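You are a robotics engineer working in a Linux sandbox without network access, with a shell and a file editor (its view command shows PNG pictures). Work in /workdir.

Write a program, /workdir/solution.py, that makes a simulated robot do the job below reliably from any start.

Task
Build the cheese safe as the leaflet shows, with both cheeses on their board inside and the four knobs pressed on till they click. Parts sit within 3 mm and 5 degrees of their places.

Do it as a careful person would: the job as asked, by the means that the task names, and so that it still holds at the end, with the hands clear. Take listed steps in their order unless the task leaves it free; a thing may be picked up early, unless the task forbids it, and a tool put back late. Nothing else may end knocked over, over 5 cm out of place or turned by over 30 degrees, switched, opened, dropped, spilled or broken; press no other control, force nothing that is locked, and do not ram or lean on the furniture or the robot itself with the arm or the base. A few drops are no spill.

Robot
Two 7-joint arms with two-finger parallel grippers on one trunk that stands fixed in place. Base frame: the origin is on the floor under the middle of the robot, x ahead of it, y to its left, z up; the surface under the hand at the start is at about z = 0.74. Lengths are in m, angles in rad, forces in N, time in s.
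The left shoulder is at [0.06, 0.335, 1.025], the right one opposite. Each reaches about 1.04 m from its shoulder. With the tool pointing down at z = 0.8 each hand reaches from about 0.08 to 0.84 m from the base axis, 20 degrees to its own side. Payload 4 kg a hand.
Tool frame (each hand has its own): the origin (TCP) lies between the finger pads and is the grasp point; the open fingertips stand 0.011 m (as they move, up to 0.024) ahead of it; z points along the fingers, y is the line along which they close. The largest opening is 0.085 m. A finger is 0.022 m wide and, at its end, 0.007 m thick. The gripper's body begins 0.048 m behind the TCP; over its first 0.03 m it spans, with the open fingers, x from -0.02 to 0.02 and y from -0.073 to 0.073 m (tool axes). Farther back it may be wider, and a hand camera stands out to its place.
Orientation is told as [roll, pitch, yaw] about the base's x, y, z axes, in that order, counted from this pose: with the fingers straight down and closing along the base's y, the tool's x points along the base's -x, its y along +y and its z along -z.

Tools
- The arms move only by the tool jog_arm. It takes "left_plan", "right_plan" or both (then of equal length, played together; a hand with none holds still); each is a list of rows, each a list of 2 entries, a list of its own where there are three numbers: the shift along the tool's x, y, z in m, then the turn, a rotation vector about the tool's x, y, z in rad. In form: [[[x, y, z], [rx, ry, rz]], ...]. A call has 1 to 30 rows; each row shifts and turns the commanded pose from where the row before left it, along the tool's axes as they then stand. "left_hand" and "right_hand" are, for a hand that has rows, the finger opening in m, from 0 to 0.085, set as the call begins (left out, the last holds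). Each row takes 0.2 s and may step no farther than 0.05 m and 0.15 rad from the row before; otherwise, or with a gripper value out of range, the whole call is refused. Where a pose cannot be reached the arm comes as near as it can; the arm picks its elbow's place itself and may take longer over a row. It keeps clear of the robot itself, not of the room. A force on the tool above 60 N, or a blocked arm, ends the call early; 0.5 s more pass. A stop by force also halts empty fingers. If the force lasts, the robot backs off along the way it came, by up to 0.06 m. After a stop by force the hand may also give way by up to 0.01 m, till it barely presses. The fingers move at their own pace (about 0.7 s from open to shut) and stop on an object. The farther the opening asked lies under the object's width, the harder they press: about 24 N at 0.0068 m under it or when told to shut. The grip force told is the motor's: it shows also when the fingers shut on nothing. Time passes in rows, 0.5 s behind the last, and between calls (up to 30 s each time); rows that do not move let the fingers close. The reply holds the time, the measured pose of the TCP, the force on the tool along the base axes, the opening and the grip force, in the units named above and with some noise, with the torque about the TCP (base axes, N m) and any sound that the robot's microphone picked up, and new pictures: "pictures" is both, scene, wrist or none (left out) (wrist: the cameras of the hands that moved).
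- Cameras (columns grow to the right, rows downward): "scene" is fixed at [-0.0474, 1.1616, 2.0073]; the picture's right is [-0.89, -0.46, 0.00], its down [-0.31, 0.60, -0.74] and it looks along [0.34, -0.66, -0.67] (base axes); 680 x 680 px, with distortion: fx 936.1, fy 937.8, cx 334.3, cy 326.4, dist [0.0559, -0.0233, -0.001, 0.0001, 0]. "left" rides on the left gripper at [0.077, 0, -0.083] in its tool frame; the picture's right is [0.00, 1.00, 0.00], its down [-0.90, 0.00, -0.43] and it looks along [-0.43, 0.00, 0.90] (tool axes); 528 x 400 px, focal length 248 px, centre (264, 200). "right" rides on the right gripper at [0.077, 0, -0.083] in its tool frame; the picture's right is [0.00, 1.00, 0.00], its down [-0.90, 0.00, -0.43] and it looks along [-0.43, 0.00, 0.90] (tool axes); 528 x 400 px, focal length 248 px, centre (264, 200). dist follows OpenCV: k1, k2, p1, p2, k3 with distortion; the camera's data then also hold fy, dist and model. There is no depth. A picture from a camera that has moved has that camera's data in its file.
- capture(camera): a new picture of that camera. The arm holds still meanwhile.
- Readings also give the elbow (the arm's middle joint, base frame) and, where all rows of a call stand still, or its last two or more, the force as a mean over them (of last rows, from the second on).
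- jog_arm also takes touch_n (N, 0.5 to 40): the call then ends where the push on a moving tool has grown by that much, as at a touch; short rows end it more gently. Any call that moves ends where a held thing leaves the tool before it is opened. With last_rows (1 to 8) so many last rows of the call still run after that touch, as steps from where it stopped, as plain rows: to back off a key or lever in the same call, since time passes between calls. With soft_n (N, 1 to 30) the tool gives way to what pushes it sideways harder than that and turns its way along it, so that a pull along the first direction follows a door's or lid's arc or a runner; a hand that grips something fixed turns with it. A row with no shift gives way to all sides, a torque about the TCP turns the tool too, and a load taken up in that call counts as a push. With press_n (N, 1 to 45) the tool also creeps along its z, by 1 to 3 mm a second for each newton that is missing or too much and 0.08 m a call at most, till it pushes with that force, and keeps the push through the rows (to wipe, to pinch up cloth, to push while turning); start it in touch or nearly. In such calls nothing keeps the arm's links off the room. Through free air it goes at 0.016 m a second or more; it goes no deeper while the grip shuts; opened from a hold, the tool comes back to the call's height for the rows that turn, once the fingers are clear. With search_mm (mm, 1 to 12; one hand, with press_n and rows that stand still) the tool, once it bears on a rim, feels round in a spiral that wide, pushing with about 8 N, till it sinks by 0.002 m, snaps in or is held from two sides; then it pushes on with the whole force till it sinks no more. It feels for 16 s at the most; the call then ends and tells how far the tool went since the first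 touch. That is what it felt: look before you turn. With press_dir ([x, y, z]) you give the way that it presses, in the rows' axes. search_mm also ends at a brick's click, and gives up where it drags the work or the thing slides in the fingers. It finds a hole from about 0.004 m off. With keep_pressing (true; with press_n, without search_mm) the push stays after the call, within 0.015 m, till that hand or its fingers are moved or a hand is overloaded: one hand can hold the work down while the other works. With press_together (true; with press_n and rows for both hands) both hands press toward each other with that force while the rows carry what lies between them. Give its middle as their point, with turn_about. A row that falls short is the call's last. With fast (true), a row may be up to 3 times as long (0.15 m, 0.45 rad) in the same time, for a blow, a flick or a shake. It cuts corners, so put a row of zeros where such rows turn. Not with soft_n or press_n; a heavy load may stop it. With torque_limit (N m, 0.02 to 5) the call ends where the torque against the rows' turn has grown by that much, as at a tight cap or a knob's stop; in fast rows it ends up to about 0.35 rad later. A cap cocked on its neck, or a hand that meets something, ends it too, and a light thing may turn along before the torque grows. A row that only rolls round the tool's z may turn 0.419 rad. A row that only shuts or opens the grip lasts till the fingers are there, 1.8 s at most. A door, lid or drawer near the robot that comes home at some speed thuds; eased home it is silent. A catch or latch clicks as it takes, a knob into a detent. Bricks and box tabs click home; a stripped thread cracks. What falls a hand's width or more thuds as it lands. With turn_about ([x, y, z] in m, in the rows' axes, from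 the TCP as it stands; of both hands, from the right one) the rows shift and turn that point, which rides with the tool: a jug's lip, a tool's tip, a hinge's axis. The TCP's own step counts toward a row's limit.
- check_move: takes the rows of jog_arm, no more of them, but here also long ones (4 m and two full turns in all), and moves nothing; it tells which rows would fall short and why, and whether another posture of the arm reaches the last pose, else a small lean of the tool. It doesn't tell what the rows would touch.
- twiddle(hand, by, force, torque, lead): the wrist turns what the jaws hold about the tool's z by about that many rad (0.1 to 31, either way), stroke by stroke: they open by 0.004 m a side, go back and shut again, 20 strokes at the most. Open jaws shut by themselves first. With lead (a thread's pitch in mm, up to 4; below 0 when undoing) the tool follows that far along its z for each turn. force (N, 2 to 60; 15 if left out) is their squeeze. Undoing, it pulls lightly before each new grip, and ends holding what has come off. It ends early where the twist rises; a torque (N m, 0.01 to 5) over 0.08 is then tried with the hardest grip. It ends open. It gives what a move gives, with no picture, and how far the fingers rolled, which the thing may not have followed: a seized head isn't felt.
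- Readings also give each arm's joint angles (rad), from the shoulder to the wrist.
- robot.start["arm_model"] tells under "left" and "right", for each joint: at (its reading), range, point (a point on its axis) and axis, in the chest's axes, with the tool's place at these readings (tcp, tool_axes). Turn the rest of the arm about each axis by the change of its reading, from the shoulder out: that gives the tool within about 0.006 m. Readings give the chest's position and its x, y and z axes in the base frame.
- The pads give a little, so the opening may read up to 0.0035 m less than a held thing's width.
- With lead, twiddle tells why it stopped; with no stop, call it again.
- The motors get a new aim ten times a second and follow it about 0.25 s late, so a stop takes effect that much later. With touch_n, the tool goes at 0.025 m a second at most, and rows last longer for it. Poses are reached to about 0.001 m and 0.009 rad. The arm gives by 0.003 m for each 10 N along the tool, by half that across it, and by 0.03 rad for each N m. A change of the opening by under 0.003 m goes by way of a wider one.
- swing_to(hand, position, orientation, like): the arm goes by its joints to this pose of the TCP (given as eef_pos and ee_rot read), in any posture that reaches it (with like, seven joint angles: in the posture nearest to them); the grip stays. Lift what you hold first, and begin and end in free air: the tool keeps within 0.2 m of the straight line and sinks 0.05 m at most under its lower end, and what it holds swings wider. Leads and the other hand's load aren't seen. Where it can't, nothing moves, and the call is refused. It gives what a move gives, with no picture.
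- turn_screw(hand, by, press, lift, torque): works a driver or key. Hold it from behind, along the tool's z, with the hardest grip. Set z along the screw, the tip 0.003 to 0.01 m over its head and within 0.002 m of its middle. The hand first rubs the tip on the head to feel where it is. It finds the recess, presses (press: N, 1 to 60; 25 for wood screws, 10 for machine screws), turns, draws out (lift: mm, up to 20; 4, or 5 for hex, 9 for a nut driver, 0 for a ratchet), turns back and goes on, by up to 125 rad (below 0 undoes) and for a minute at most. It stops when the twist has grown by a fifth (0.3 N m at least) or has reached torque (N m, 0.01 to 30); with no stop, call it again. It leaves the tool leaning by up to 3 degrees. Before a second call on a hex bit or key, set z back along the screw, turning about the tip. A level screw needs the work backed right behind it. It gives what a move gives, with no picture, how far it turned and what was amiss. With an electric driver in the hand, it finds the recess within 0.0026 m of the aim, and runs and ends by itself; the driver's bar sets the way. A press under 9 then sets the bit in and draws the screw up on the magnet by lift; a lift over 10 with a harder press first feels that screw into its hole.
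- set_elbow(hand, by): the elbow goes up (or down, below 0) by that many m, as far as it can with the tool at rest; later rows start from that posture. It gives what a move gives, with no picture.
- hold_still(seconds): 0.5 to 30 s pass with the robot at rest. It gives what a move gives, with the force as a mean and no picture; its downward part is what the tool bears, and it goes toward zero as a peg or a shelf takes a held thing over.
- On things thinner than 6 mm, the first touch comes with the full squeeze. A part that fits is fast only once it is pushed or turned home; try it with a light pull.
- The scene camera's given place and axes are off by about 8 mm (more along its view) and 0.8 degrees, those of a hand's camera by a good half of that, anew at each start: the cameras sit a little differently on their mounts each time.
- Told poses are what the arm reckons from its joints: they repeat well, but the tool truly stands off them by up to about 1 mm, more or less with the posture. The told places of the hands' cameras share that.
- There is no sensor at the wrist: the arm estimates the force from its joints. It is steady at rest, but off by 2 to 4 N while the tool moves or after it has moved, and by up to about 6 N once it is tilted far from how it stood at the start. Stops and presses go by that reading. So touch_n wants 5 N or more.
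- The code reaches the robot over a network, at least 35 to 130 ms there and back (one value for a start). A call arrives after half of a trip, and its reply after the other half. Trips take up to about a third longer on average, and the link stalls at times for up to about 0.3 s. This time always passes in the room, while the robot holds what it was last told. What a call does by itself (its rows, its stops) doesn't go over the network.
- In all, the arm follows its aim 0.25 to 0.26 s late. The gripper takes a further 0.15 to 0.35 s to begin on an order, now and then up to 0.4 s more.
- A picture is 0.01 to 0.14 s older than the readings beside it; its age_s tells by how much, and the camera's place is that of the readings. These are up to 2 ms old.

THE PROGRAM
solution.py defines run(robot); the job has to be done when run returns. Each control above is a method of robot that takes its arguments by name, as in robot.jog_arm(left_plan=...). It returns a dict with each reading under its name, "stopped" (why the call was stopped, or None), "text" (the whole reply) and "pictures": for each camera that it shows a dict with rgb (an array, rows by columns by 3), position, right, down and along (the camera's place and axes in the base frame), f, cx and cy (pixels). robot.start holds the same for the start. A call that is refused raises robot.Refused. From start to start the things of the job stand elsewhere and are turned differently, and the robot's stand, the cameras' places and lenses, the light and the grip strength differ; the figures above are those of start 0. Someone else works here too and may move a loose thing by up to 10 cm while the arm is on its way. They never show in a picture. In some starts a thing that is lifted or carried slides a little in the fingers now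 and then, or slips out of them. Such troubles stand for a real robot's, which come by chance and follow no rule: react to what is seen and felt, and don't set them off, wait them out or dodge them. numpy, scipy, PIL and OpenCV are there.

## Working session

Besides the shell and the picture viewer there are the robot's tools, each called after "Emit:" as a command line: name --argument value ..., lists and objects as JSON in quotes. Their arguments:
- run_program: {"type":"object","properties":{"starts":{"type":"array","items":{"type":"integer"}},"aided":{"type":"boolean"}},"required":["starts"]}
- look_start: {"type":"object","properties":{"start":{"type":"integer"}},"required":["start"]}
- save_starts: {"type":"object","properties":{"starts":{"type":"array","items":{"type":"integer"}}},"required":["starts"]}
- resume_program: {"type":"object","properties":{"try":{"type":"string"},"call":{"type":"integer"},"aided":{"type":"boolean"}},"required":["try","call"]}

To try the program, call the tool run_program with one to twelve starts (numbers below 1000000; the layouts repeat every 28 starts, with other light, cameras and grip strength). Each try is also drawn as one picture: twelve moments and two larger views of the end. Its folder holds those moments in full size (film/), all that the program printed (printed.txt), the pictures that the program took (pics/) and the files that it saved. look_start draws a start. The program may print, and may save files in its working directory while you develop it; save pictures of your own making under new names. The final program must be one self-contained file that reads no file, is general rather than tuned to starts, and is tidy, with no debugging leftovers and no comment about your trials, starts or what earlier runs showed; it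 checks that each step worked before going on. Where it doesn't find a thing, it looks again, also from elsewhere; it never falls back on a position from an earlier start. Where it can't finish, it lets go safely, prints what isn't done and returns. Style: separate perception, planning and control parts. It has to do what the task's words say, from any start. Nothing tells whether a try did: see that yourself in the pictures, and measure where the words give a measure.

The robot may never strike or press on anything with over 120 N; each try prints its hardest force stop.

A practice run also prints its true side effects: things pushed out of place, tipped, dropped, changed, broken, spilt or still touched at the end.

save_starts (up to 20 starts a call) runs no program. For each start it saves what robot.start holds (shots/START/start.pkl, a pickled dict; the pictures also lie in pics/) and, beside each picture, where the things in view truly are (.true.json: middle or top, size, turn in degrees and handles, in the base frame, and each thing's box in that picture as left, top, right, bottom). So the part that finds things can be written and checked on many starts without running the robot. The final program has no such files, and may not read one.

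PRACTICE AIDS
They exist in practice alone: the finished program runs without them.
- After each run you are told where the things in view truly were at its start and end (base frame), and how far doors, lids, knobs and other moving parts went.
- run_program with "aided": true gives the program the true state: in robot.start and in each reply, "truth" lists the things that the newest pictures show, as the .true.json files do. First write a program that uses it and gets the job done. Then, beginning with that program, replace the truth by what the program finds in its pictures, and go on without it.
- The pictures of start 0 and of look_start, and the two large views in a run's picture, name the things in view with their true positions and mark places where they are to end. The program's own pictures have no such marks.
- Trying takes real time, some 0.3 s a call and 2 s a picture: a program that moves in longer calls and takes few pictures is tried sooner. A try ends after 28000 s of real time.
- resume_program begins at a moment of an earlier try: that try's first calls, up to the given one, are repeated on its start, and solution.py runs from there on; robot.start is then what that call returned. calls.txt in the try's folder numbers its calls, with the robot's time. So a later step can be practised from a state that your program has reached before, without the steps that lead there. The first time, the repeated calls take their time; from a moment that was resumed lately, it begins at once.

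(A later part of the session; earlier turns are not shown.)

```bash
cd /workdir; ls; ls dev; wc -l dev/src/*; cat dev/build.sh
```

```text
dev
pics
runs
shots
solution.py
start0
__pycache__
a.png
b.png
build.sh
c2.py
cal0.pkl
cg.py
colours.py
d1.py
d2.py
d3.py
e1.py
ed.py
exp
f1.py
f10.py
f11.py
f2.py
f3.py
f4.py
f5.py
f6.py
f7.py
f8.py
f9.py
fitdev.py
g1.py
g2.py
g3.py
g4.py
g5.py
h1.py
h2.py
h3.py
h4.py
hs.py
ins.sh
k1.py
k2.py
k3.py
kn.py
layouts.png
layouts.py
lib.py
lint.py
m1.py
m2.py
m3.py
m4.py
m5.py
p1.py
pin.py
plot_layouts.py
q1.py
q2.py
r1.py
r2.py
r3.py
r4.py
r5.py
r6.py
reach.py
sf.py
sheet0.png
sheet12.png
sheet18.png
sheet24.png
sheet6.png
slips.py
src
src_v10
src_v2
src_v3
src_v4
src_v4b
src_v5
src_v6
src_v7
src_v8
src_v9
t1.py
t2.py
t3.py
t4.py
t5.py
t_c.py
t_k.py
t_o.py
t_sw.py
t_v.py
trace.py
util.py
v1_dev.py
x.py
    33 dev/src/00_head.py
   127 dev/src/10_geometry.py
   262 dev/src/20_shapes.py
   751 dev/src/30_perception.py
    93 dev/src/40_linkage.py
   631 dev/src/45_planner.py
   119 dev/src/50_control.py
   611 dev/src/60_job.py
  2627 total
#!/bin/bash
# build.sh            -> dev build with tracing;  build.sh RUN UPTO -> dev build that replays;  build.sh final
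cd /workdir
cat dev/src/*.py > solution.py
if [ "$1" != final ]; then
  R=""; while [ -n "$1" ]; do R="$R('$1', $2), "; shift 2; done; echo "_RESUME = [$R]" >> solution.py
  echo "_FAULTS = ${FAULTS:-{\}}" >> solution.py
  cat dev/trace.py >> solution.py
fi
python -c "import ast;ast.parse(open('solution.py').read())" && wc -l solution.py
```

View /workdir/dev/a.png

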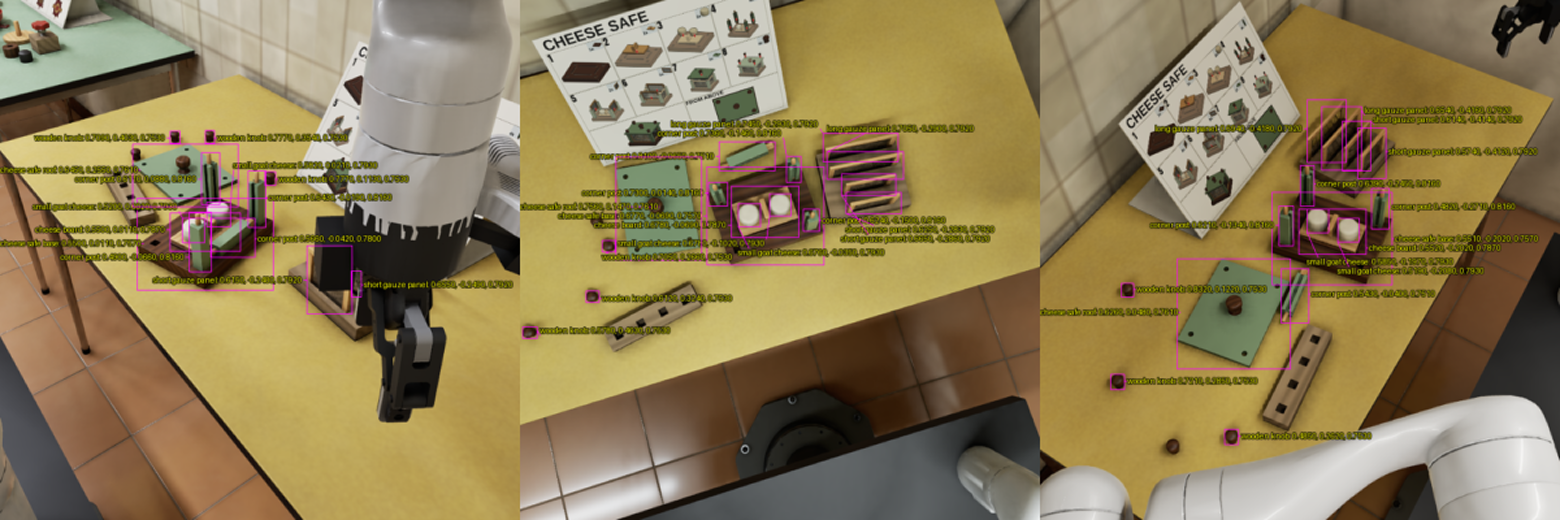

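```bash
cd /workdir; cat dev/src/45_planner.py | head -330
```

```text
@dataclass(eq=False)
class Grip:
    """Where the point between the pads sits in a thing's frame, and how wide the thing is there.

    A pinch takes a panel's rail from the flat side, with one fingertip down on the gauze; outward is
    the way along the tool's y to the other finger. For other grips it is zero.
    """
    pads: np.ndarray
    width: float
    opening: float
    cost: float = 0.0
    outward: int = 0

    @cached_property
    def tool(self):
        return self.pads @ inverse(pads_in_tool(self.width))

    @cached_property
    def onset(self):
        """Where the tool is brought with open fingers; for a pinch just off the panel, with the outer finger ahead."""
        if not self.outward:
            return self.tool
        roll = self.outward * 7 * DEG * self.tool[:3, 0]
        return turned(self.tool @ pose(-6 * MM * Z), roll, apply(self.pads, 4 * MM * Z))


def pads_in_tool(width):
    return pose((fingertip(width) - 10 * MM) * Z)


def along_pads(change):
    """The part of a change, told in the tool's axes, that shut fingers leave free."""
    return pose(change[:3, 3] * (X + Z), turn(turn_vector(change[:3, :3]) * Y))


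@dataclass(eq=False)
class Handling:
    """How a kind of part is gripped and how deep it goes into its seat; the measures are in mm."""
    name: str
    heights: tuple
    widths: tuple
    spare: float
    depth: float
    steepest: float = 60
    lean: float = 0

    def spread(self, heights, pitches, back=0.0):
        """Grips at headings all round a part; the later heights and the pitches that hide its foot cost more."""
        grips = []
        for (index, width), pitch, height in itertools.product(enumerate(self.widths), pitches, heights):
            pads = hand_pose(height * MM * Z, 2 * np.pi * index / len(self.widths), pitch * DEG) @ pose(-back * MM * Z)
            cost = max(pitch - self.steepest, 0) / 20 + 0.2 * heights.index(height) + back / 20
            grips.append(Grip(pads, width * MM, (width + self.spare) * MM, cost))
        return grips

    def crosswise(self, *heights):
        """Grips from the side, as for a part that lies flat."""
        plain, pitches = replace(self, steepest=180, spare=10), np.r_[-130:-45:10, 50:135:10]
        return [grip for back in (0, 3) for grip in plain.spread(heights, pitches, back)]

    @cached_property
    def grips(self):
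        """The grips by which the part goes into its seat."""
        return self.spread(self.heights, range(-40, 61, 5))

    @cached_property
    def rescues(self):
        """The grips by which it is taken up after a fall; on posts and panels they leave the top to the other hand."""
        shape = PARTS[self.name]
        if shape is POST:
            return self.crosswise(42, 32)
        if "panel" not in self.name:
            return replace(self, spare=13).spread(self.heights, np.r_[-40:66:5, 70:175:10], 4.5) + self.grips
        length, inset, grips = shape.size[0], (RAIL - 1) / 2 * MM, []
        rails = [(np.array([x, 0, inset]), -Z) for x in np.array([0, -0.18, 0.18, -0.32, 0.32]) * length]
        rails += [(np.array([side * (length / 2 - inset), 0, 25 * MM]), side * X) for side in (-1, 1)]
        for index, (point, out) in enumerate(rails):
            for face, way in itertools.product((Y, -Y), (1, -1)):
                across = np.c_[np.cross(way * out, face), way * out, face]
                pads = pose(point - 9 * MM * face, across)
                grips.append(Grip(pads, RAIL * MM, 18 * MM, 0.8 + 0.08 * min(index, 5), way))
            for way, pitch, deep in itertools.product((1, -1), (-25, 0, 25), (7, 1)):
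                edgeways = np.c_[np.cross(way * Y, -out), way * Y, -out] @ turn(pitch * DEG * Y)
                grips.append(Grip(pose(point - deep * MM * out, edgeways), 6 * MM, 22 * MM, 0.2 * (deep == 1)))
        return grips

    @cached_property
    def relays(self):
        """The grips by which it is moved to a better place on the table."""
        return self.crosswise(60, 45, 75, 28, 94) if self.name == "post" else self.rescues


HANDLING = {handling.name: handling for handling in (
    Handling("board", heights=(22, 26), widths=(44, 14) * 2, spare=24, depth=5),
    Handling("cheese", heights=(13.5, 17), widths=(44.5,) * 24, spare=22, depth=0),
    Handling("post", heights=(78, 88), widths=(22,) * 4, spare=14, depth=TENON, steepest=15),
    Handling("short panel", heights=(68, 80), widths=(6, 6), spare=16, depth=90, steepest=5, lean=13 * DEG),
    Handling("long panel", heights=(68, 80), widths=(6, 6), spare=16, depth=90, steepest=5, lean=13 * DEG),
    Handling("roof", heights=(25, 32), widths=(32,) * 24, spare=24, depth=21),
    Handling("knob", heights=(14, 18), widths=(23,) * 24, spare=22, depth=12))}


@dataclass(eq=False)
class Seat:
    """A place for a part: its pose on the carrier (or on the table), and the seats whose parts guide it there."""
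    name: str
    carrier: Thing
    offset: np.ndarray
    guides: tuple = ()
    part: Thing = None
    done: bool = False
    clicked: bool = False
    tries: int = 0

    @property
    def drawn(self):
        """The pose for the part, as the leaflet draws it."""
        return self.carrier.pose @ self.offset if self.carrier else self.offset

    @property
    def goal(self):
        """The pose for the part, after where its guides really stand."""
        goal, guides = self.drawn, [guide for guide in self.guides if guide.part]
        if not guides:
            return goal
        tops = [guide.part.shape.size[2] * Z for guide in guides]
        meant = np.array([apply(guide.drawn, top) @ (1, 1j, 0) for guide, top in zip(guides, tops)])
        found = np.array([apply(guide.part.pose, top) @ (1, 1j, 0) for guide, top in zip(guides, tops)])
        yaw = np.angle(np.vdot(meant - meant.mean(), found - found.mean()))
        shift = found.mean() - meant.mean()
        return shifted(turned(goal, yaw * Z, goal[:3, 3]), (shift.real, shift.imag, 0))

    @property
    def spins(self):
        """The turns about the upright with which the part may sit here."""
        ways = PARTS[self.name].symmetry if self.carrier else 0
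        ways = 4 if self.carrier and self.carrier.shape is POST_RACK else ways
        return np.linspace(0, 2 * np.pi, ways or 24, endpoint=False)

    def spun(self, spin):
        goal = self.goal
        return turned(goal, spin * Z, apply(goal, PARTS[self.name].centre))

    @property
    def depth(self):
        """How far the part goes in."""
        if not self.carrier:
            return 0
        return (HANDLING[self.name].depth if self.carrier.shape is BASE else TENON) * MM

    @property
    def hover(self):
        """How far above its goal the part is clear of all that it has to pass."""
        return self.depth + (29 if self.guides and "panel" in self.name else 15) * MM

    def holds(self, part, distance=2.5 * MM, angle=4 * DEG):
        """Whether a part is in this place."""
        error, shape = inverse(self.goal) @ part.pose, part.shape
        twisted = abs(wrapped(shape.symmetry * yaw_of(error))) / max(shape.symmetry, 1)
        off = np.linalg.norm(apply(error, shape.centre) - shape.centre)
        return off < distance and max(tilt_of(error), twisted) < angle

    def taken_by(self, part):
        """Whether a part stands about here, however it is turned."""
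        return self.holds(part, 15 * MM, np.inf) and tilt_of(part.pose) < 30 * DEG


def leaflet_seats(base):
    """The seats in the order of the leaflet's steps; within a step, the farthest comes first."""
    def seat(name, x, y, z, yaw=0.0, guides=()):
        return Seat(name, base, upright(x * MM, y * MM, z * MM, yaw), tuple(guides))

    def panel(name, index):
        ends = posts[index - 1], posts[index]
        return seat(name, *(CORNERS[index - 1] + CORNERS[index]) / 2, BASE_TOP, (index + 1) * np.pi / 2, ends)

    eaves = BASE_TOP - TENON + POST_TOP
    board = [seat("board", 0, 0, BASE_TOP)]
    cheeses = [seat("cheese", x, 0, BASE_TOP + 8, guides=board) for x in (-34, 34)]
    posts = [seat("post", *at, BASE_TOP - TENON, index * np.pi / 2) for index, at in enumerate(CORNERS)]
    knobs = [seat("knob", *at, eaves + PLATE, guides=[post]) for at, post in zip(CORNERS, posts)]
    steps = [board, cheeses, posts, [panel("short panel", 0), panel("short panel", 2)],
             [panel("long panel", 1), panel("long panel", 3)], [seat("roof", 0, 0, eaves, guides=posts)], knobs]
    return [seat for step in steps for seat in sorted(step, key=lambda seat: -seat.drawn[0, 3])]


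@dataclass
class Pick:
    """Which arm takes which thing by which grip."""
    cost: float
    arm: "Arm"
    thing: Thing
    grip: Grip


@dataclass
class Transfer(Pick):
    """A pick and the seat that it leads to; with a giver, the other arm hands the thing over at the meeting pose."""
    seat: Seat
    spin: float
    giver: Pick = None
    meeting: np.ndarray = None


class Load(NamedTuple):
    """A thing in the hand, its pose in the tool frame, the grip that was meant, and its pose before it was taken."""
    thing: Thing
    hold: np.ndarray
    grip: Grip
    origin: np.ndarray

    @property
    def actual(self):
        """The grip as it is after the thing has slid along the pads or swung about them."""
        error = inverse(self.grip.pads) @ inverse(self.hold) @ pads_in_tool(self.grip.width)
        return replace(self.grip, pads=self.grip.pads @ along_pads(error), outward=0)


class Relief:
    """How high the table and the things on it stand, on a grid; the things are widened by a margin."""

    CELL = 5 * MM
    CORNER = np.array([-0.5, -1.5])

    def __init__(self, floor, points, margin):
        heights = np.full((400, 600), floor)
        np.maximum.at(heights, self.cells(points), points[:, 2])
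        reach = 2 * round(margin / self.CELL) + 1
        self.heights = cv2.dilate(heights, cv2.getStructuringElement(cv2.MORPH_ELLIPSE, (reach, reach)))

    def cells(self, points):
        return tuple(np.clip(((points[:, :2] - self.CORNER) / self.CELL).astype(int), 0, (399, 599)).T)

    def depth(self, points):
        """How far the points have to rise to be above it all."""
        return np.max(self.heights[self.cells(points)] - points[:, 2])


class Paths:
    """Finds ways for the hands among the things on the bench."""

    CLEAR = 20 * MM
    SAG = 20 * MM

    def __init__(self, bench):
        self.bench = bench

    def points(self, *without):
        return np.vstack([thing.skin for thing in self.bench.things if thing not in without])

    def relief(self, *without):
        return Relief(self.bench.height, self.points(*without), self.CLEAR)

    def route(self, linkage, angles, start, end, opening, load=None):
        """A path that crosses just over all things on the way, and one that comes down from there to the end; or None.

        A load is kept low, so that it doesn't fall far, but with room under it to slide in the fingers.
        """
        relief, body, lowest = self.relief(load and load.thing), hand_points(opening), 0
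        if not load:
            lowest = max(start[2, 3], end[2, 3], self.points(*self.bench.named("leaflet"))[:, 2].max() + 0.05)

        def height(tool):
            eased = linkage.eased(tool)
            sunk = relief.depth(apply(eased @ load.hold, load.thing.shape.skin)) + self.SAG if load else -np.inf
            return max(tool[2, 3] + max(relief.depth(apply(eased, body)), sunk) + self.CLEAR, lowest)

        least = yaw_of(end @ inverse(start))
        for spin in (least, least - np.copysign(2 * np.pi, least)):
            unspun = turned(end, -spin * Z, end[:3, 3])
            length, angle = gap(start, unspun)
            count = int(max(length / (0.019 if load else 0.04), (abs(spin) + angle) / 0.13)) + 1
            across = [between(start, unspun, share) for share in np.linspace(0, 1, count + 1)]
            across = [turned(tool, spin * Z * index / count, tool[:3, 3]) for index, tool in enumerate(across)]
            heights = ndimage.maximum_filter1d([height(tool) for tool in across], 3)
            heights[[0, -1]] = np.maximum(heights[[0, -1]], (start[2, 3], end[2, 3]))
            heights = np.max(heights - 0.025 * np.abs(np.subtract.outer(*[np.arange(count + 1)] * 2)), axis=1)
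            across = [shifted(tool, (z - tool[2, 3]) * Z) for tool, z in zip(across, heights)]
            legs = [start, *across], [across[-1], end]
            over, down = ([linkage.eased(tool) for tool in stepped(leg, 0.04, 0.14)] for leg in legs)
            if linkage.follows(over + down, angles):
                return over, down
        return None

    def gateway(self, linkage, end, height, opening, load=None):
        """A pose at a height that the arm can swing to, and the route from there to the end; or None."""
        above = shifted(end, max(height - end[2, 3], 0) * Z)
        plumb = hand_pose(above[:3, 3], yaw_of(end))
        for share, back in itertools.product((0, 0.3, 0.6, 1), (0, 0.1)):
            gate = linkage.eased(shifted(between(above, plumb, share), -back * X))
            if (angles := linkage.posture(gate)) is not None:
                if route := self.route(linkage, angles, gate, end, opening, load):
                    return gate, route
        return None

    def nooks(self):
        """The points beside and in the big things at which a small one is hidden from afar."""
        base, = self.bench.named("base")
        sides = np.array([X, -X, Y, -Y]) * (BASE.size / 2 + 20 * MM)
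        middles = [thing.centre for thing in self.bench.named("panel rack", "post rack", "base")]
        return [*apply(base.pose, sides), *middles]

    def lookouts(self, arms, thing, spot):
        """Poses from which a hand camera shows a thing at a spot from several sides, each with its arm."""
        relief, height, found = self.relief(), self.bench.height + 0.18 + 0.35 * thing.shape.size.max(), []
        for heading in np.array([40, -40, 130, -130]) * DEG:
            tool = hand_pose((*spot[:2], height), heading) @ pose(0.05 * X)
            arm = min(arms, key=lambda arm: np.linalg.norm(arm.linkage.stretch(tool)))
            tool = shifted(tool, max(relief.depth(apply(arm.linkage.eased(tool), hand_points(0.085))) + 0.05, 0) * Z)
            if arm.linkage.posture(arm.linkage.eased(tool)) is not None:
                found.append((arm, arm.linkage.eased(tool)))
        return sorted(found, key=lambda lookout: lookout[0].outward)

    def watchposts(self, watcher, worker, point):
        """Poses from which one arm's camera shows the flat side of what the other holds at a point, the best first."""
        relief, bones, posts = self.relief(), worker.linkage.bones(worker.angles), []
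        for heading, pitch, distance in itertools.product(range(-165, 181, 15), (55, 40), (0.22, 0.28)):
            tool = hand_pose(point, heading * DEG, pitch * DEG) @ pose(-distance * Z)
            facing = abs(tool[:3, 2] @ worker.tool[:3, 1])
            if facing > 0.3 and relief.depth(apply(tool, hand_points(0.085))) < -0.07:
                if (angles := watcher.linkage.posture(tool)) is not None:
                    way = np.linspace(watcher.angles, angles, 9)
                    apart = min(cdist(watcher.linkage.bones(step), bones).min() for step in way)
                    posts += [(facing + 4 * min(apart, 0.26) - 4 * distance, tool)] * int(apart > 0.19)
        return [tool for _, tool in sorted(posts, key=lambda post: -post[0])]


class Planner(Paths):
```

```bash
cd /workdir; cat dev/src/45_planner.py | tail -n +331
```

```text
    """Chooses arms, grips and the places by way of which a part gets to its seat."""

    DRAW = 25 * MM
    REACH_IN = 90 * MM

    def strain(self, linkage, tools, rise, lean=0.0):
        """How awkward each of some poses is, coming straight down by rise; endless where it is out of reach."""
        stretch = linkage.stretch(tools)
        length = np.linalg.norm(stretch, axis=-1)
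        over = np.maximum(length, np.linalg.norm(stretch + rise * Z, axis=-1)) - linkage.REACH
        wrist = wrapped(np.arctan2(tools[..., 1, 0], tools[..., 0, 0]) - linkage.bearing(tools))
        tilt = np.arccos(np.clip(-tools[..., 2, 2], -1, 1))
        cost = tilt ** 2 + 0.01 * wrist ** 2 + 3 * np.maximum(over + 0.015, 0) + 15 * np.maximum(over, 0)
        cramped = (length < 0.33) | (np.linalg.norm((stretch + linkage.shoulder)[..., :2], axis=-1) < 0.29)
        possible = (over <= lean * linkage.WRIST) & (tilt < 66 * DEG) & (np.abs(tools[..., 2, 1]) < 0.8) & ~cramped
        return np.where(possible, cost + 2 * tools[..., 2, 1] ** 2, np.inf)

    def taking(self, arm, thing, grips):
        """The strain of taking a thing by each of some grips."""
        tools = thing.pose @ np.array([grip.tool for grip in grips])
        return self.strain(arm.linkage, tools, self.DRAW, HANDLING[thing.name].lean) + [grip.cost for grip in grips]

    def setting(self, arm, seat, grips, hover):
        """The strain of filling a seat, for each of its spins and each of some grips."""
        places = np.array([seat.spun(spin) for spin in seat.spins])
        return self.strain(arm.linkage, places[:, None] @ np.array([grip.tool for grip in grips]), hover)

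    def crowding(self, arm, thing, place, grip, rise, holder):
        """A cost for how near the hand comes to things on its way down to a grip; endless where it can't go."""
        linkage, tool, boxes = arm.linkage, place @ grip.onset, hand_boxes(grip.opening)
        tools = [linkage.eased(shifted(tool, up * lane(tool))) for up in (0, 0.012, 0.025, 0.05, 0.08, 0.12, 0.17)]
        corners = np.vstack([box_corners(box) for box in (*boxes, *finger_boxes(grip.width)[:2])])
        if apply(tools[0], corners)[:, 2].min() < self.bench.height + MM:
            return np.inf
        close = np.vstack([apply(place, thing.shape.skin), *([holder.skin] if holder else [])])
        others, room = self.points(thing, holder), 12 * MM
        for index, frame in enumerate(map(inverse, tools)):
            room = box_distance(boxes, apply(frame, others), room)
            if room < 2 * MM or index < 3 and box_distance(boxes, apply(frame, close), 2 * MM) < MM:
                return np.inf
        rises = 0, rise, self.bench.height + 0.25 - tool[2, 3]
        if any(linkage.posture(linkage.eased(shifted(tool, up * Z))) is None for up in rises):
            return np.inf
        return (12 * MM - room) ** 2 * 4e3 + (15 * self.hollow(others, place @ grip.pads) if grip.outward else 0)

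    def hollow(self, points, pads):
        """How much air there is behind a panel where it is to be pinched, so that it would give way."""
        behind = apply(pads, 12 * MM * Z)
        return min(behind[2] - self.bench.height, np.linalg.norm(points - behind, axis=1).min())

    def transfer(self, arms, things, seat, grips, hover=None):
        """The easiest way for one arm to bring one of the things, which are alike, to a seat; or None."""
        hover, options, known, best = seat.hover if hover is None else hover, [], {}, None
        for arm, thing in itertools.product(arms, things):
            costs = self.setting(arm, seat, grips, hover) + self.taking(arm, thing, grips)
            options += [Transfer(costs[row, column], arm, thing, grips[column], seat, spin)
                        for row, spin in enumerate(seat.spins) for column in np.flatnonzero(np.isfinite(costs[row]))]

        def crowding(option, place, rise, holder):
            key = option.arm, option.thing, tuple((place @ option.grip.tool)[:3].round(3).ravel() + 0)
            if key not in known:
                known[key] = self.crowding(option.arm, option.thing, place, option.grip, rise, holder)
            return known[key]

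        for option in sorted(options, key=lambda option: option.cost):
            if best and option.cost > best.cost - 0.02:
                break
            option.cost += crowding(option, option.thing.pose, self.DRAW, option.thing.holder)
            if np.isfinite(option.cost):
                option.cost += crowding(option, seat.spun(option.spin), hover, seat.carrier)
            if option.cost < (best.cost if best else np.inf):
                best = option
        return best

    def allows(self, plan, grip):
        """Whether a transfer can be carried through with another grip."""
        seat, place = plan.seat, plan.seat.spun(plan.spin)
        strain = self.strain(plan.arm.linkage, place @ grip.tool, seat.hover)
        return np.isfinite(strain + self.crowding(plan.arm, plan.thing, place, grip, seat.hover, seat.carrier))

    def picks(self, arm, thing, grips):
        """The easiest few ways for an arm to take a thing up."""
        costs = self.taking(arm, thing, grips)
        picks = (Pick(costs[index] + self.crowding(arm, thing, thing.pose, grips[index], self.DRAW, thing.holder),
                      arm, thing, grips[index]) for index in np.argsort(costs) if np.isfinite(costs[index]))
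        return easiest(picks)

    def placings(self, arm, thing, seat, grips):
        """The easiest few ways for an arm that has a thing in its hand to put it into a seat."""
        def placing(row, column):
            spin, grip = seat.spins[row], grips[column]
            crowding = self.crowding(arm, thing, seat.spun(spin), grip, seat.hover, seat.carrier)
            return Transfer(costs[row, column] + crowding, arm, thing, grip, seat, spin)

        costs = self.setting(arm, seat, grips, seat.hover) + [grip.cost for grip in grips]
        cells = zip(*np.unravel_index(np.argsort(costs, axis=None), costs.shape))
        return easiest(placing(*cell) for cell in cells if np.isfinite(costs[cell]))

    def meeting(self, giver, taker):
        """A pose in free air, as low as may be, at which one hand can take a thing from the other; or None."""
        left, right = (pick.grip.tool for pick in sorted((giver, taker), key=lambda pick: -pick.arm.outward))
        coming = [taker.grip.tool @ pose(-back * Z) for back in np.linspace(0, self.REACH_IN, 4)]
        if abs(left[:3, 2] @ right[:3, 2]) > 0.99:
            return None
        for tool in coming:
            fingers = apply(inverse(giver.grip.tool) @ tool, hand_points(taker.grip.opening))
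            if box_distance(hand_boxes(giver.grip.opening), fingers) < 12 * MM:
                return None
        ahead, across = unit(left[:3, 2] + right[:3, 2]), unit(left[:3, 2] - right[:3, 2])
        own = pose((left[:3, 3] + right[:3, 3]) / 2, np.c_[np.cross(across, ahead), across, ahead])
        hands = [(giver.arm, giver.grip.tool), (taker.arm, coming[0]), (taker.arm, coming[-1])]
        body = np.vstack([giver.thing.shape.skin, *[apply(tool, hand_points(0.04)) for _, tool in hands]])
        relief, options = self.relief(giver.thing), []
        choices = itertools.product((0.45, 0.53, 0.61), (-0.12, 0, 0.12), (0, -0.4, 0.4), (0.2, 0.6, 1.0))
        for x, y, heading, lean in choices:
            place = hand_pose((x, y, 1), heading, lean) @ inverse(own)
            place = shifted(place, (relief.depth(apply(place, body)) + 0.05) * Z)
            strain = sum(np.linalg.norm(arm.linkage.stretch(place @ tool)) for arm, tool in hands)
            options.append((place[2, 3] + 0.05 * abs(heading) + 0.1 * abs(strain - 1.5), place))
        for _, place in sorted(options, key=lambda option: option[0]):
            postures = [arm.linkage.posture(place @ tool) for arm, tool in hands]
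            if all(angles is not None and abs(angles[5]) < 1.85 and abs(angles[6]) < 2.6 for angles in postures):
                return place
        return None

    def handover(self, arms, thing, seat):
        """The easiest way for one arm to take a thing up and for the other to bring it to a seat; or None."""
        handling, pairs = HANDLING[thing.name], []
        for giver, taker in itertools.permutations(arms):
            picks = self.picks(giver, thing, handling.rescues)
            pairs += itertools.product(picks, self.placings(taker, thing, seat, handling.grips) if picks else ())
        for pick, placing in sorted(pairs, key=lambda pair: pair[0].cost + pair[1].cost):
            if (meeting := self.meeting(pick, placing)) is not None:
                return replace(placing, cost=pick.cost + placing.cost, giver=pick, meeting=meeting)
        return None

    def rack_seats(self, thing):
        """The free places for a part in its rack."""
        racks = {rack.name: rack for rack in self.bench.things}
        seats = [Seat(part.name, racks[part.holder.name], part.pose) for group in kit(0) for part in group[1:]]
        twins = [other for other in self.bench.besides(thing) if other.name == thing.name]
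        return [seat for seat in seats if seat.name == thing.name and not any(map(seat.taken_by, twins))]

    def table_seats(self, thing, attitude):
        """Some handy places on the table with room round them, for a thing that is turned like that."""
        shape, radius = thing.shape, np.linalg.norm(thing.shape.size) / 2
        spots = np.array(list(itertools.product(np.arange(0.35, 0.85, 0.02), np.arange(-0.6, 0.6, 0.02))))
        nearest = cKDTree(self.points(thing)[:, :2]).query(spots)[0]
        room = np.minimum(nearest, list(map(self.bench.margin, spots))) - radius
        costs = np.where(room > 10 * MM, np.linalg.norm(spots - (0.5, 0), axis=1) - 5 * np.minimum(room, 0.05), np.inf)
        resting = pose(rotation=attitude[:3, :3]) @ pose(-shape.centre)
        height, seats = self.bench.height - apply(resting, shape.skin)[:, 2].min(), []
        while len(seats) < 6 and np.isfinite(costs.min()):
            spot = spots[costs.argmin()]
            seats.append(Seat(thing.name, None, shifted(resting, (*spot, height))))
            costs[np.linalg.norm(spots - spot, axis=1) < 0.1] = np.inf
        return seats

    def stowage(self, arm, load):
        """How to put the thing in the hand aside; None if there is no room."""
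        thing, slender = load.thing, load.thing.shape is POST or "panel" in load.thing.name
        standing = self.rack_seats(thing) if slender else self.table_seats(thing, np.eye(4))
        for seats in (standing, self.table_seats(thing, load.origin), self.table_seats(thing, thing.pose)):
            placings = [placing for seat in seats for placing in self.placings(arm, thing, seat, [load.actual])]
            if placings:
                return min(placings, key=lambda placing: placing.cost)
        return None

    def first_move(self, arms, thing, seat, relays=2):
        """How to begin bringing a thing to a seat, if need be by way of its rack, the other hand or the table."""
        handling, racked = HANDLING[thing.name], self.rack_seats(thing)
        if tilt_of(thing.pose) < 30 * DEG and (plan := self.transfer(arms, [thing], seat, handling.grips)):
            return plan
        if thing.holder:
            return first(self.transfer(arms, [thing], spare, handling.grips)
                         for spare in racked if spare.carrier is not thing.holder)
        if not any(self.picks(arm, thing, handling.relays) for arm in arms):
            return None
        for target in [seat, *racked] if racked else ():
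            if plan := self.handover(arms, thing, target):
                return plan
        stages, halfway = [(np.eye(4), 0)] if relays > 0 and not racked else [], [thing.pose]
        if thing.shape is CHEESE and tilt_of(thing.pose) > 150 * DEG:
            halfway = [pose(rotation=CHEESE_ON_SIDE) @ upright(yaw=quarter * np.pi / 2) for quarter in range(4)]
        for attitude, rest in stages + [(attitude, 1) for attitude in halfway if relays > 1 and thing.fallen]:
            for spare in self.table_seats(thing, attitude):
                if plan := self.transfer(arms, [thing], spare, handling.relays):
                    with thing.supposed(spare.spun(plan.spin)):
                        if self.first_move(arms, thing, seat, rest):
                            return plan
        return None

    def rescue(self, arms, thing, seat):
        """The first move for a thing that lies about, whichever way up it is best regarded; or None.

        A cheese is left upside down only where it can't be turned over.
        """
        plans = []
        for label in (thing.pose, thing.pose @ thing.shape.flip)[:1 + (thing.shape.reversible and thing.fallen)]:
            with thing.supposed(label):
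                if plan := self.first_move(arms, thing, seat):
                    plans.append((plan.cost + 2 * (plan.seat is not seat) + tilt_of(plan.seat.goal), label, plan))
            if plans and thing.shape is CHEESE:
                break
        _, thing.pose, plan = min(plans, key=lambda entry: entry[0], default=(0, thing.pose, None))
        return plan

    def runs(self, carrier, longest):
        """For each way in which a thing can slide freely over the table, its shifts by 1, 2, ... cm."""
        points = self.points(*self.bench.stack(carrier))

        def leeway(shift):
            place = shifted(carrier.pose, shift)
            margins = map(self.bench.margin, apply(place, box_corners(carrier.shape.boxes[0])))
            return min(box_distance(carrier.shape.boxes, apply(inverse(place), points)), *margins)

        least, lengths = min(12 * MM, leeway(0 * X) - MM), np.arange(0.01, longest + MM, 0.01)
        runs = (np.outer(lengths, turn(angle * DEG * Z) @ X) for angle in range(0, 360, 15))
        runs = (list(itertools.takewhile(lambda shift: leeway(shift) > least, run)) for run in runs)
        return [run for run in runs if run]

    def nudges(self, thing, way):
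        """Where shut fingers may be set down to move a thing that way: behind it, or on a flat panel's gauze."""
        dragged = "panel" in thing.name and abs(thing.pose[2, 1]) > 0.8
        if dragged:
            along = way @ thing.pose[:3, :3] * (X + Z)
            inside = np.min((thing.shape.size / 2 - 25 * MM)[::2] / (np.abs(along[::2]) + 1e-9))
            spot = apply(thing.pose, thing.shape.centre + inside * along) + 3 * MM * Z
        else:
            spot = thing.centre + way * (np.min((thing.skin - thing.centre) @ way) - 18 * MM)
            spot[2] = thing.skin[:, 2].min()
        tools = [hand_pose(spot + (4 + 10 * np.cos(pitch) + 11 * abs(np.sin(pitch))) * MM * Z, heading, pitch)
                 for heading in np.arange(0, 360, 15) * DEG for pitch in np.arange(-54, 55, 18) * DEG]
        return [Grip(inverse(thing.pose) @ tool, 0, 2 * MM, outward=int(dragged)) for tool in tools]

    def poke(self, arms, thing):
        """How shut fingers can get a thing that no grip takes into the open: their pick and the shift; or None."""
        points, floor = self.points(thing), thing.skin[:, 2].min()

        def awkwardness(shift):
            spot = (thing.centre + shift)[:2]
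            room = np.min(np.linalg.norm(points[:, :2] - spot, axis=1) - 0.4 * (points[:, 2] - floor))
            room = min(room - thing.shape.radii.max(), 0.03)
            return np.linalg.norm(spot - (0.55, 0)) - 8 * room - self.bench.margin(spot) / 4

        def pushes(run):
            way = unit(run[0])
            for pick in itertools.chain(*(self.picks(arm, thing, self.nudges(thing, way)) for arm in arms)):
                for shift in run[1:]:
                    place = shifted(thing.pose, shift + 10 * MM * way)
                    if np.isinf(self.crowding(pick.arm, thing, place, pick.grip, 0, None)):
                        break
                    yield awkwardness(shift) + 0.03 * pick.cost, pick, shift

        best, rated = (np.inf, None, None), [(min(map(awkwardness, run)), run) for run in self.runs(thing, 0.12)]
        for least, run in sorted(rated, key=lambda entry: entry[0]):
            if least < best[0] - 0.03:
                best = min([best, *pushes(run)], key=lambda push: push[0])
        return best[1] and best[1:]

    def base_shift(self, arms, base, seats):
        """How to slide the base so that the arms can fill all the seats; no shift where they can as it stands."""
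        tools = [np.array([seat.spun(spin) for spin in seat.spins])[:, None]
                 @ np.array([grip.tool for grip in HANDLING[seat.name].grips]) for seat in seats]

        def hardest(shift):
            return max(min(self.strain(arm.linkage, pose(shift) @ poses, seat.hover).min() for arm in arms)
                       for seat, poses in zip(seats, tools))

        if hardest(0 * X) < 0.45:
            return 0 * X
        nearer = [shift for run in self.runs(base, 0.16) for shift in run if shift[0] < 0]
        return min([0 * X, *nearer], key=lambda shift: min(hardest(shift), 9) + 2 * np.linalg.norm(shift))

    def way_clearing(self, arms, things, seat, racks):
        """A rack and a shift of it after which one of the things can be brought to the seat with ease; or None."""
        def cost(rack, shift):
            self.bench.move(rack, pose(shift))
            plans = (self.first_move(arms, thing, seat, int(thing.fallen)) for thing in things)
            least = min((plan.cost for plan in plans if plan), default=np.inf)
            self.bench.move(rack, pose(-shift))
            return least

        near = [rack for rack in racks if min(np.linalg.norm(thing.centre - rack.centre) for thing in things) < 0.3]
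        for steps in (4, 7, 10):
            options = [(cost(rack, run[-1]), rack, run[-1]) for rack in near for run in self.runs(rack, steps / 100)
                       if len(run) == steps]
            if options := [option for option in options if np.isfinite(option[0])]:
                return min(options, key=lambda option: option[0])[1:]
        return None


def first(results):
    """The first result that is something, or None."""
    return next(filter(None, results), None)


def easiest(options, count=10):
    """The first few options that are possible at all, by their cost."""
    possible = (option for option in options if np.isfinite(option.cost))
    return sorted(itertools.islice(possible, count), key=lambda option: option.cost)
```

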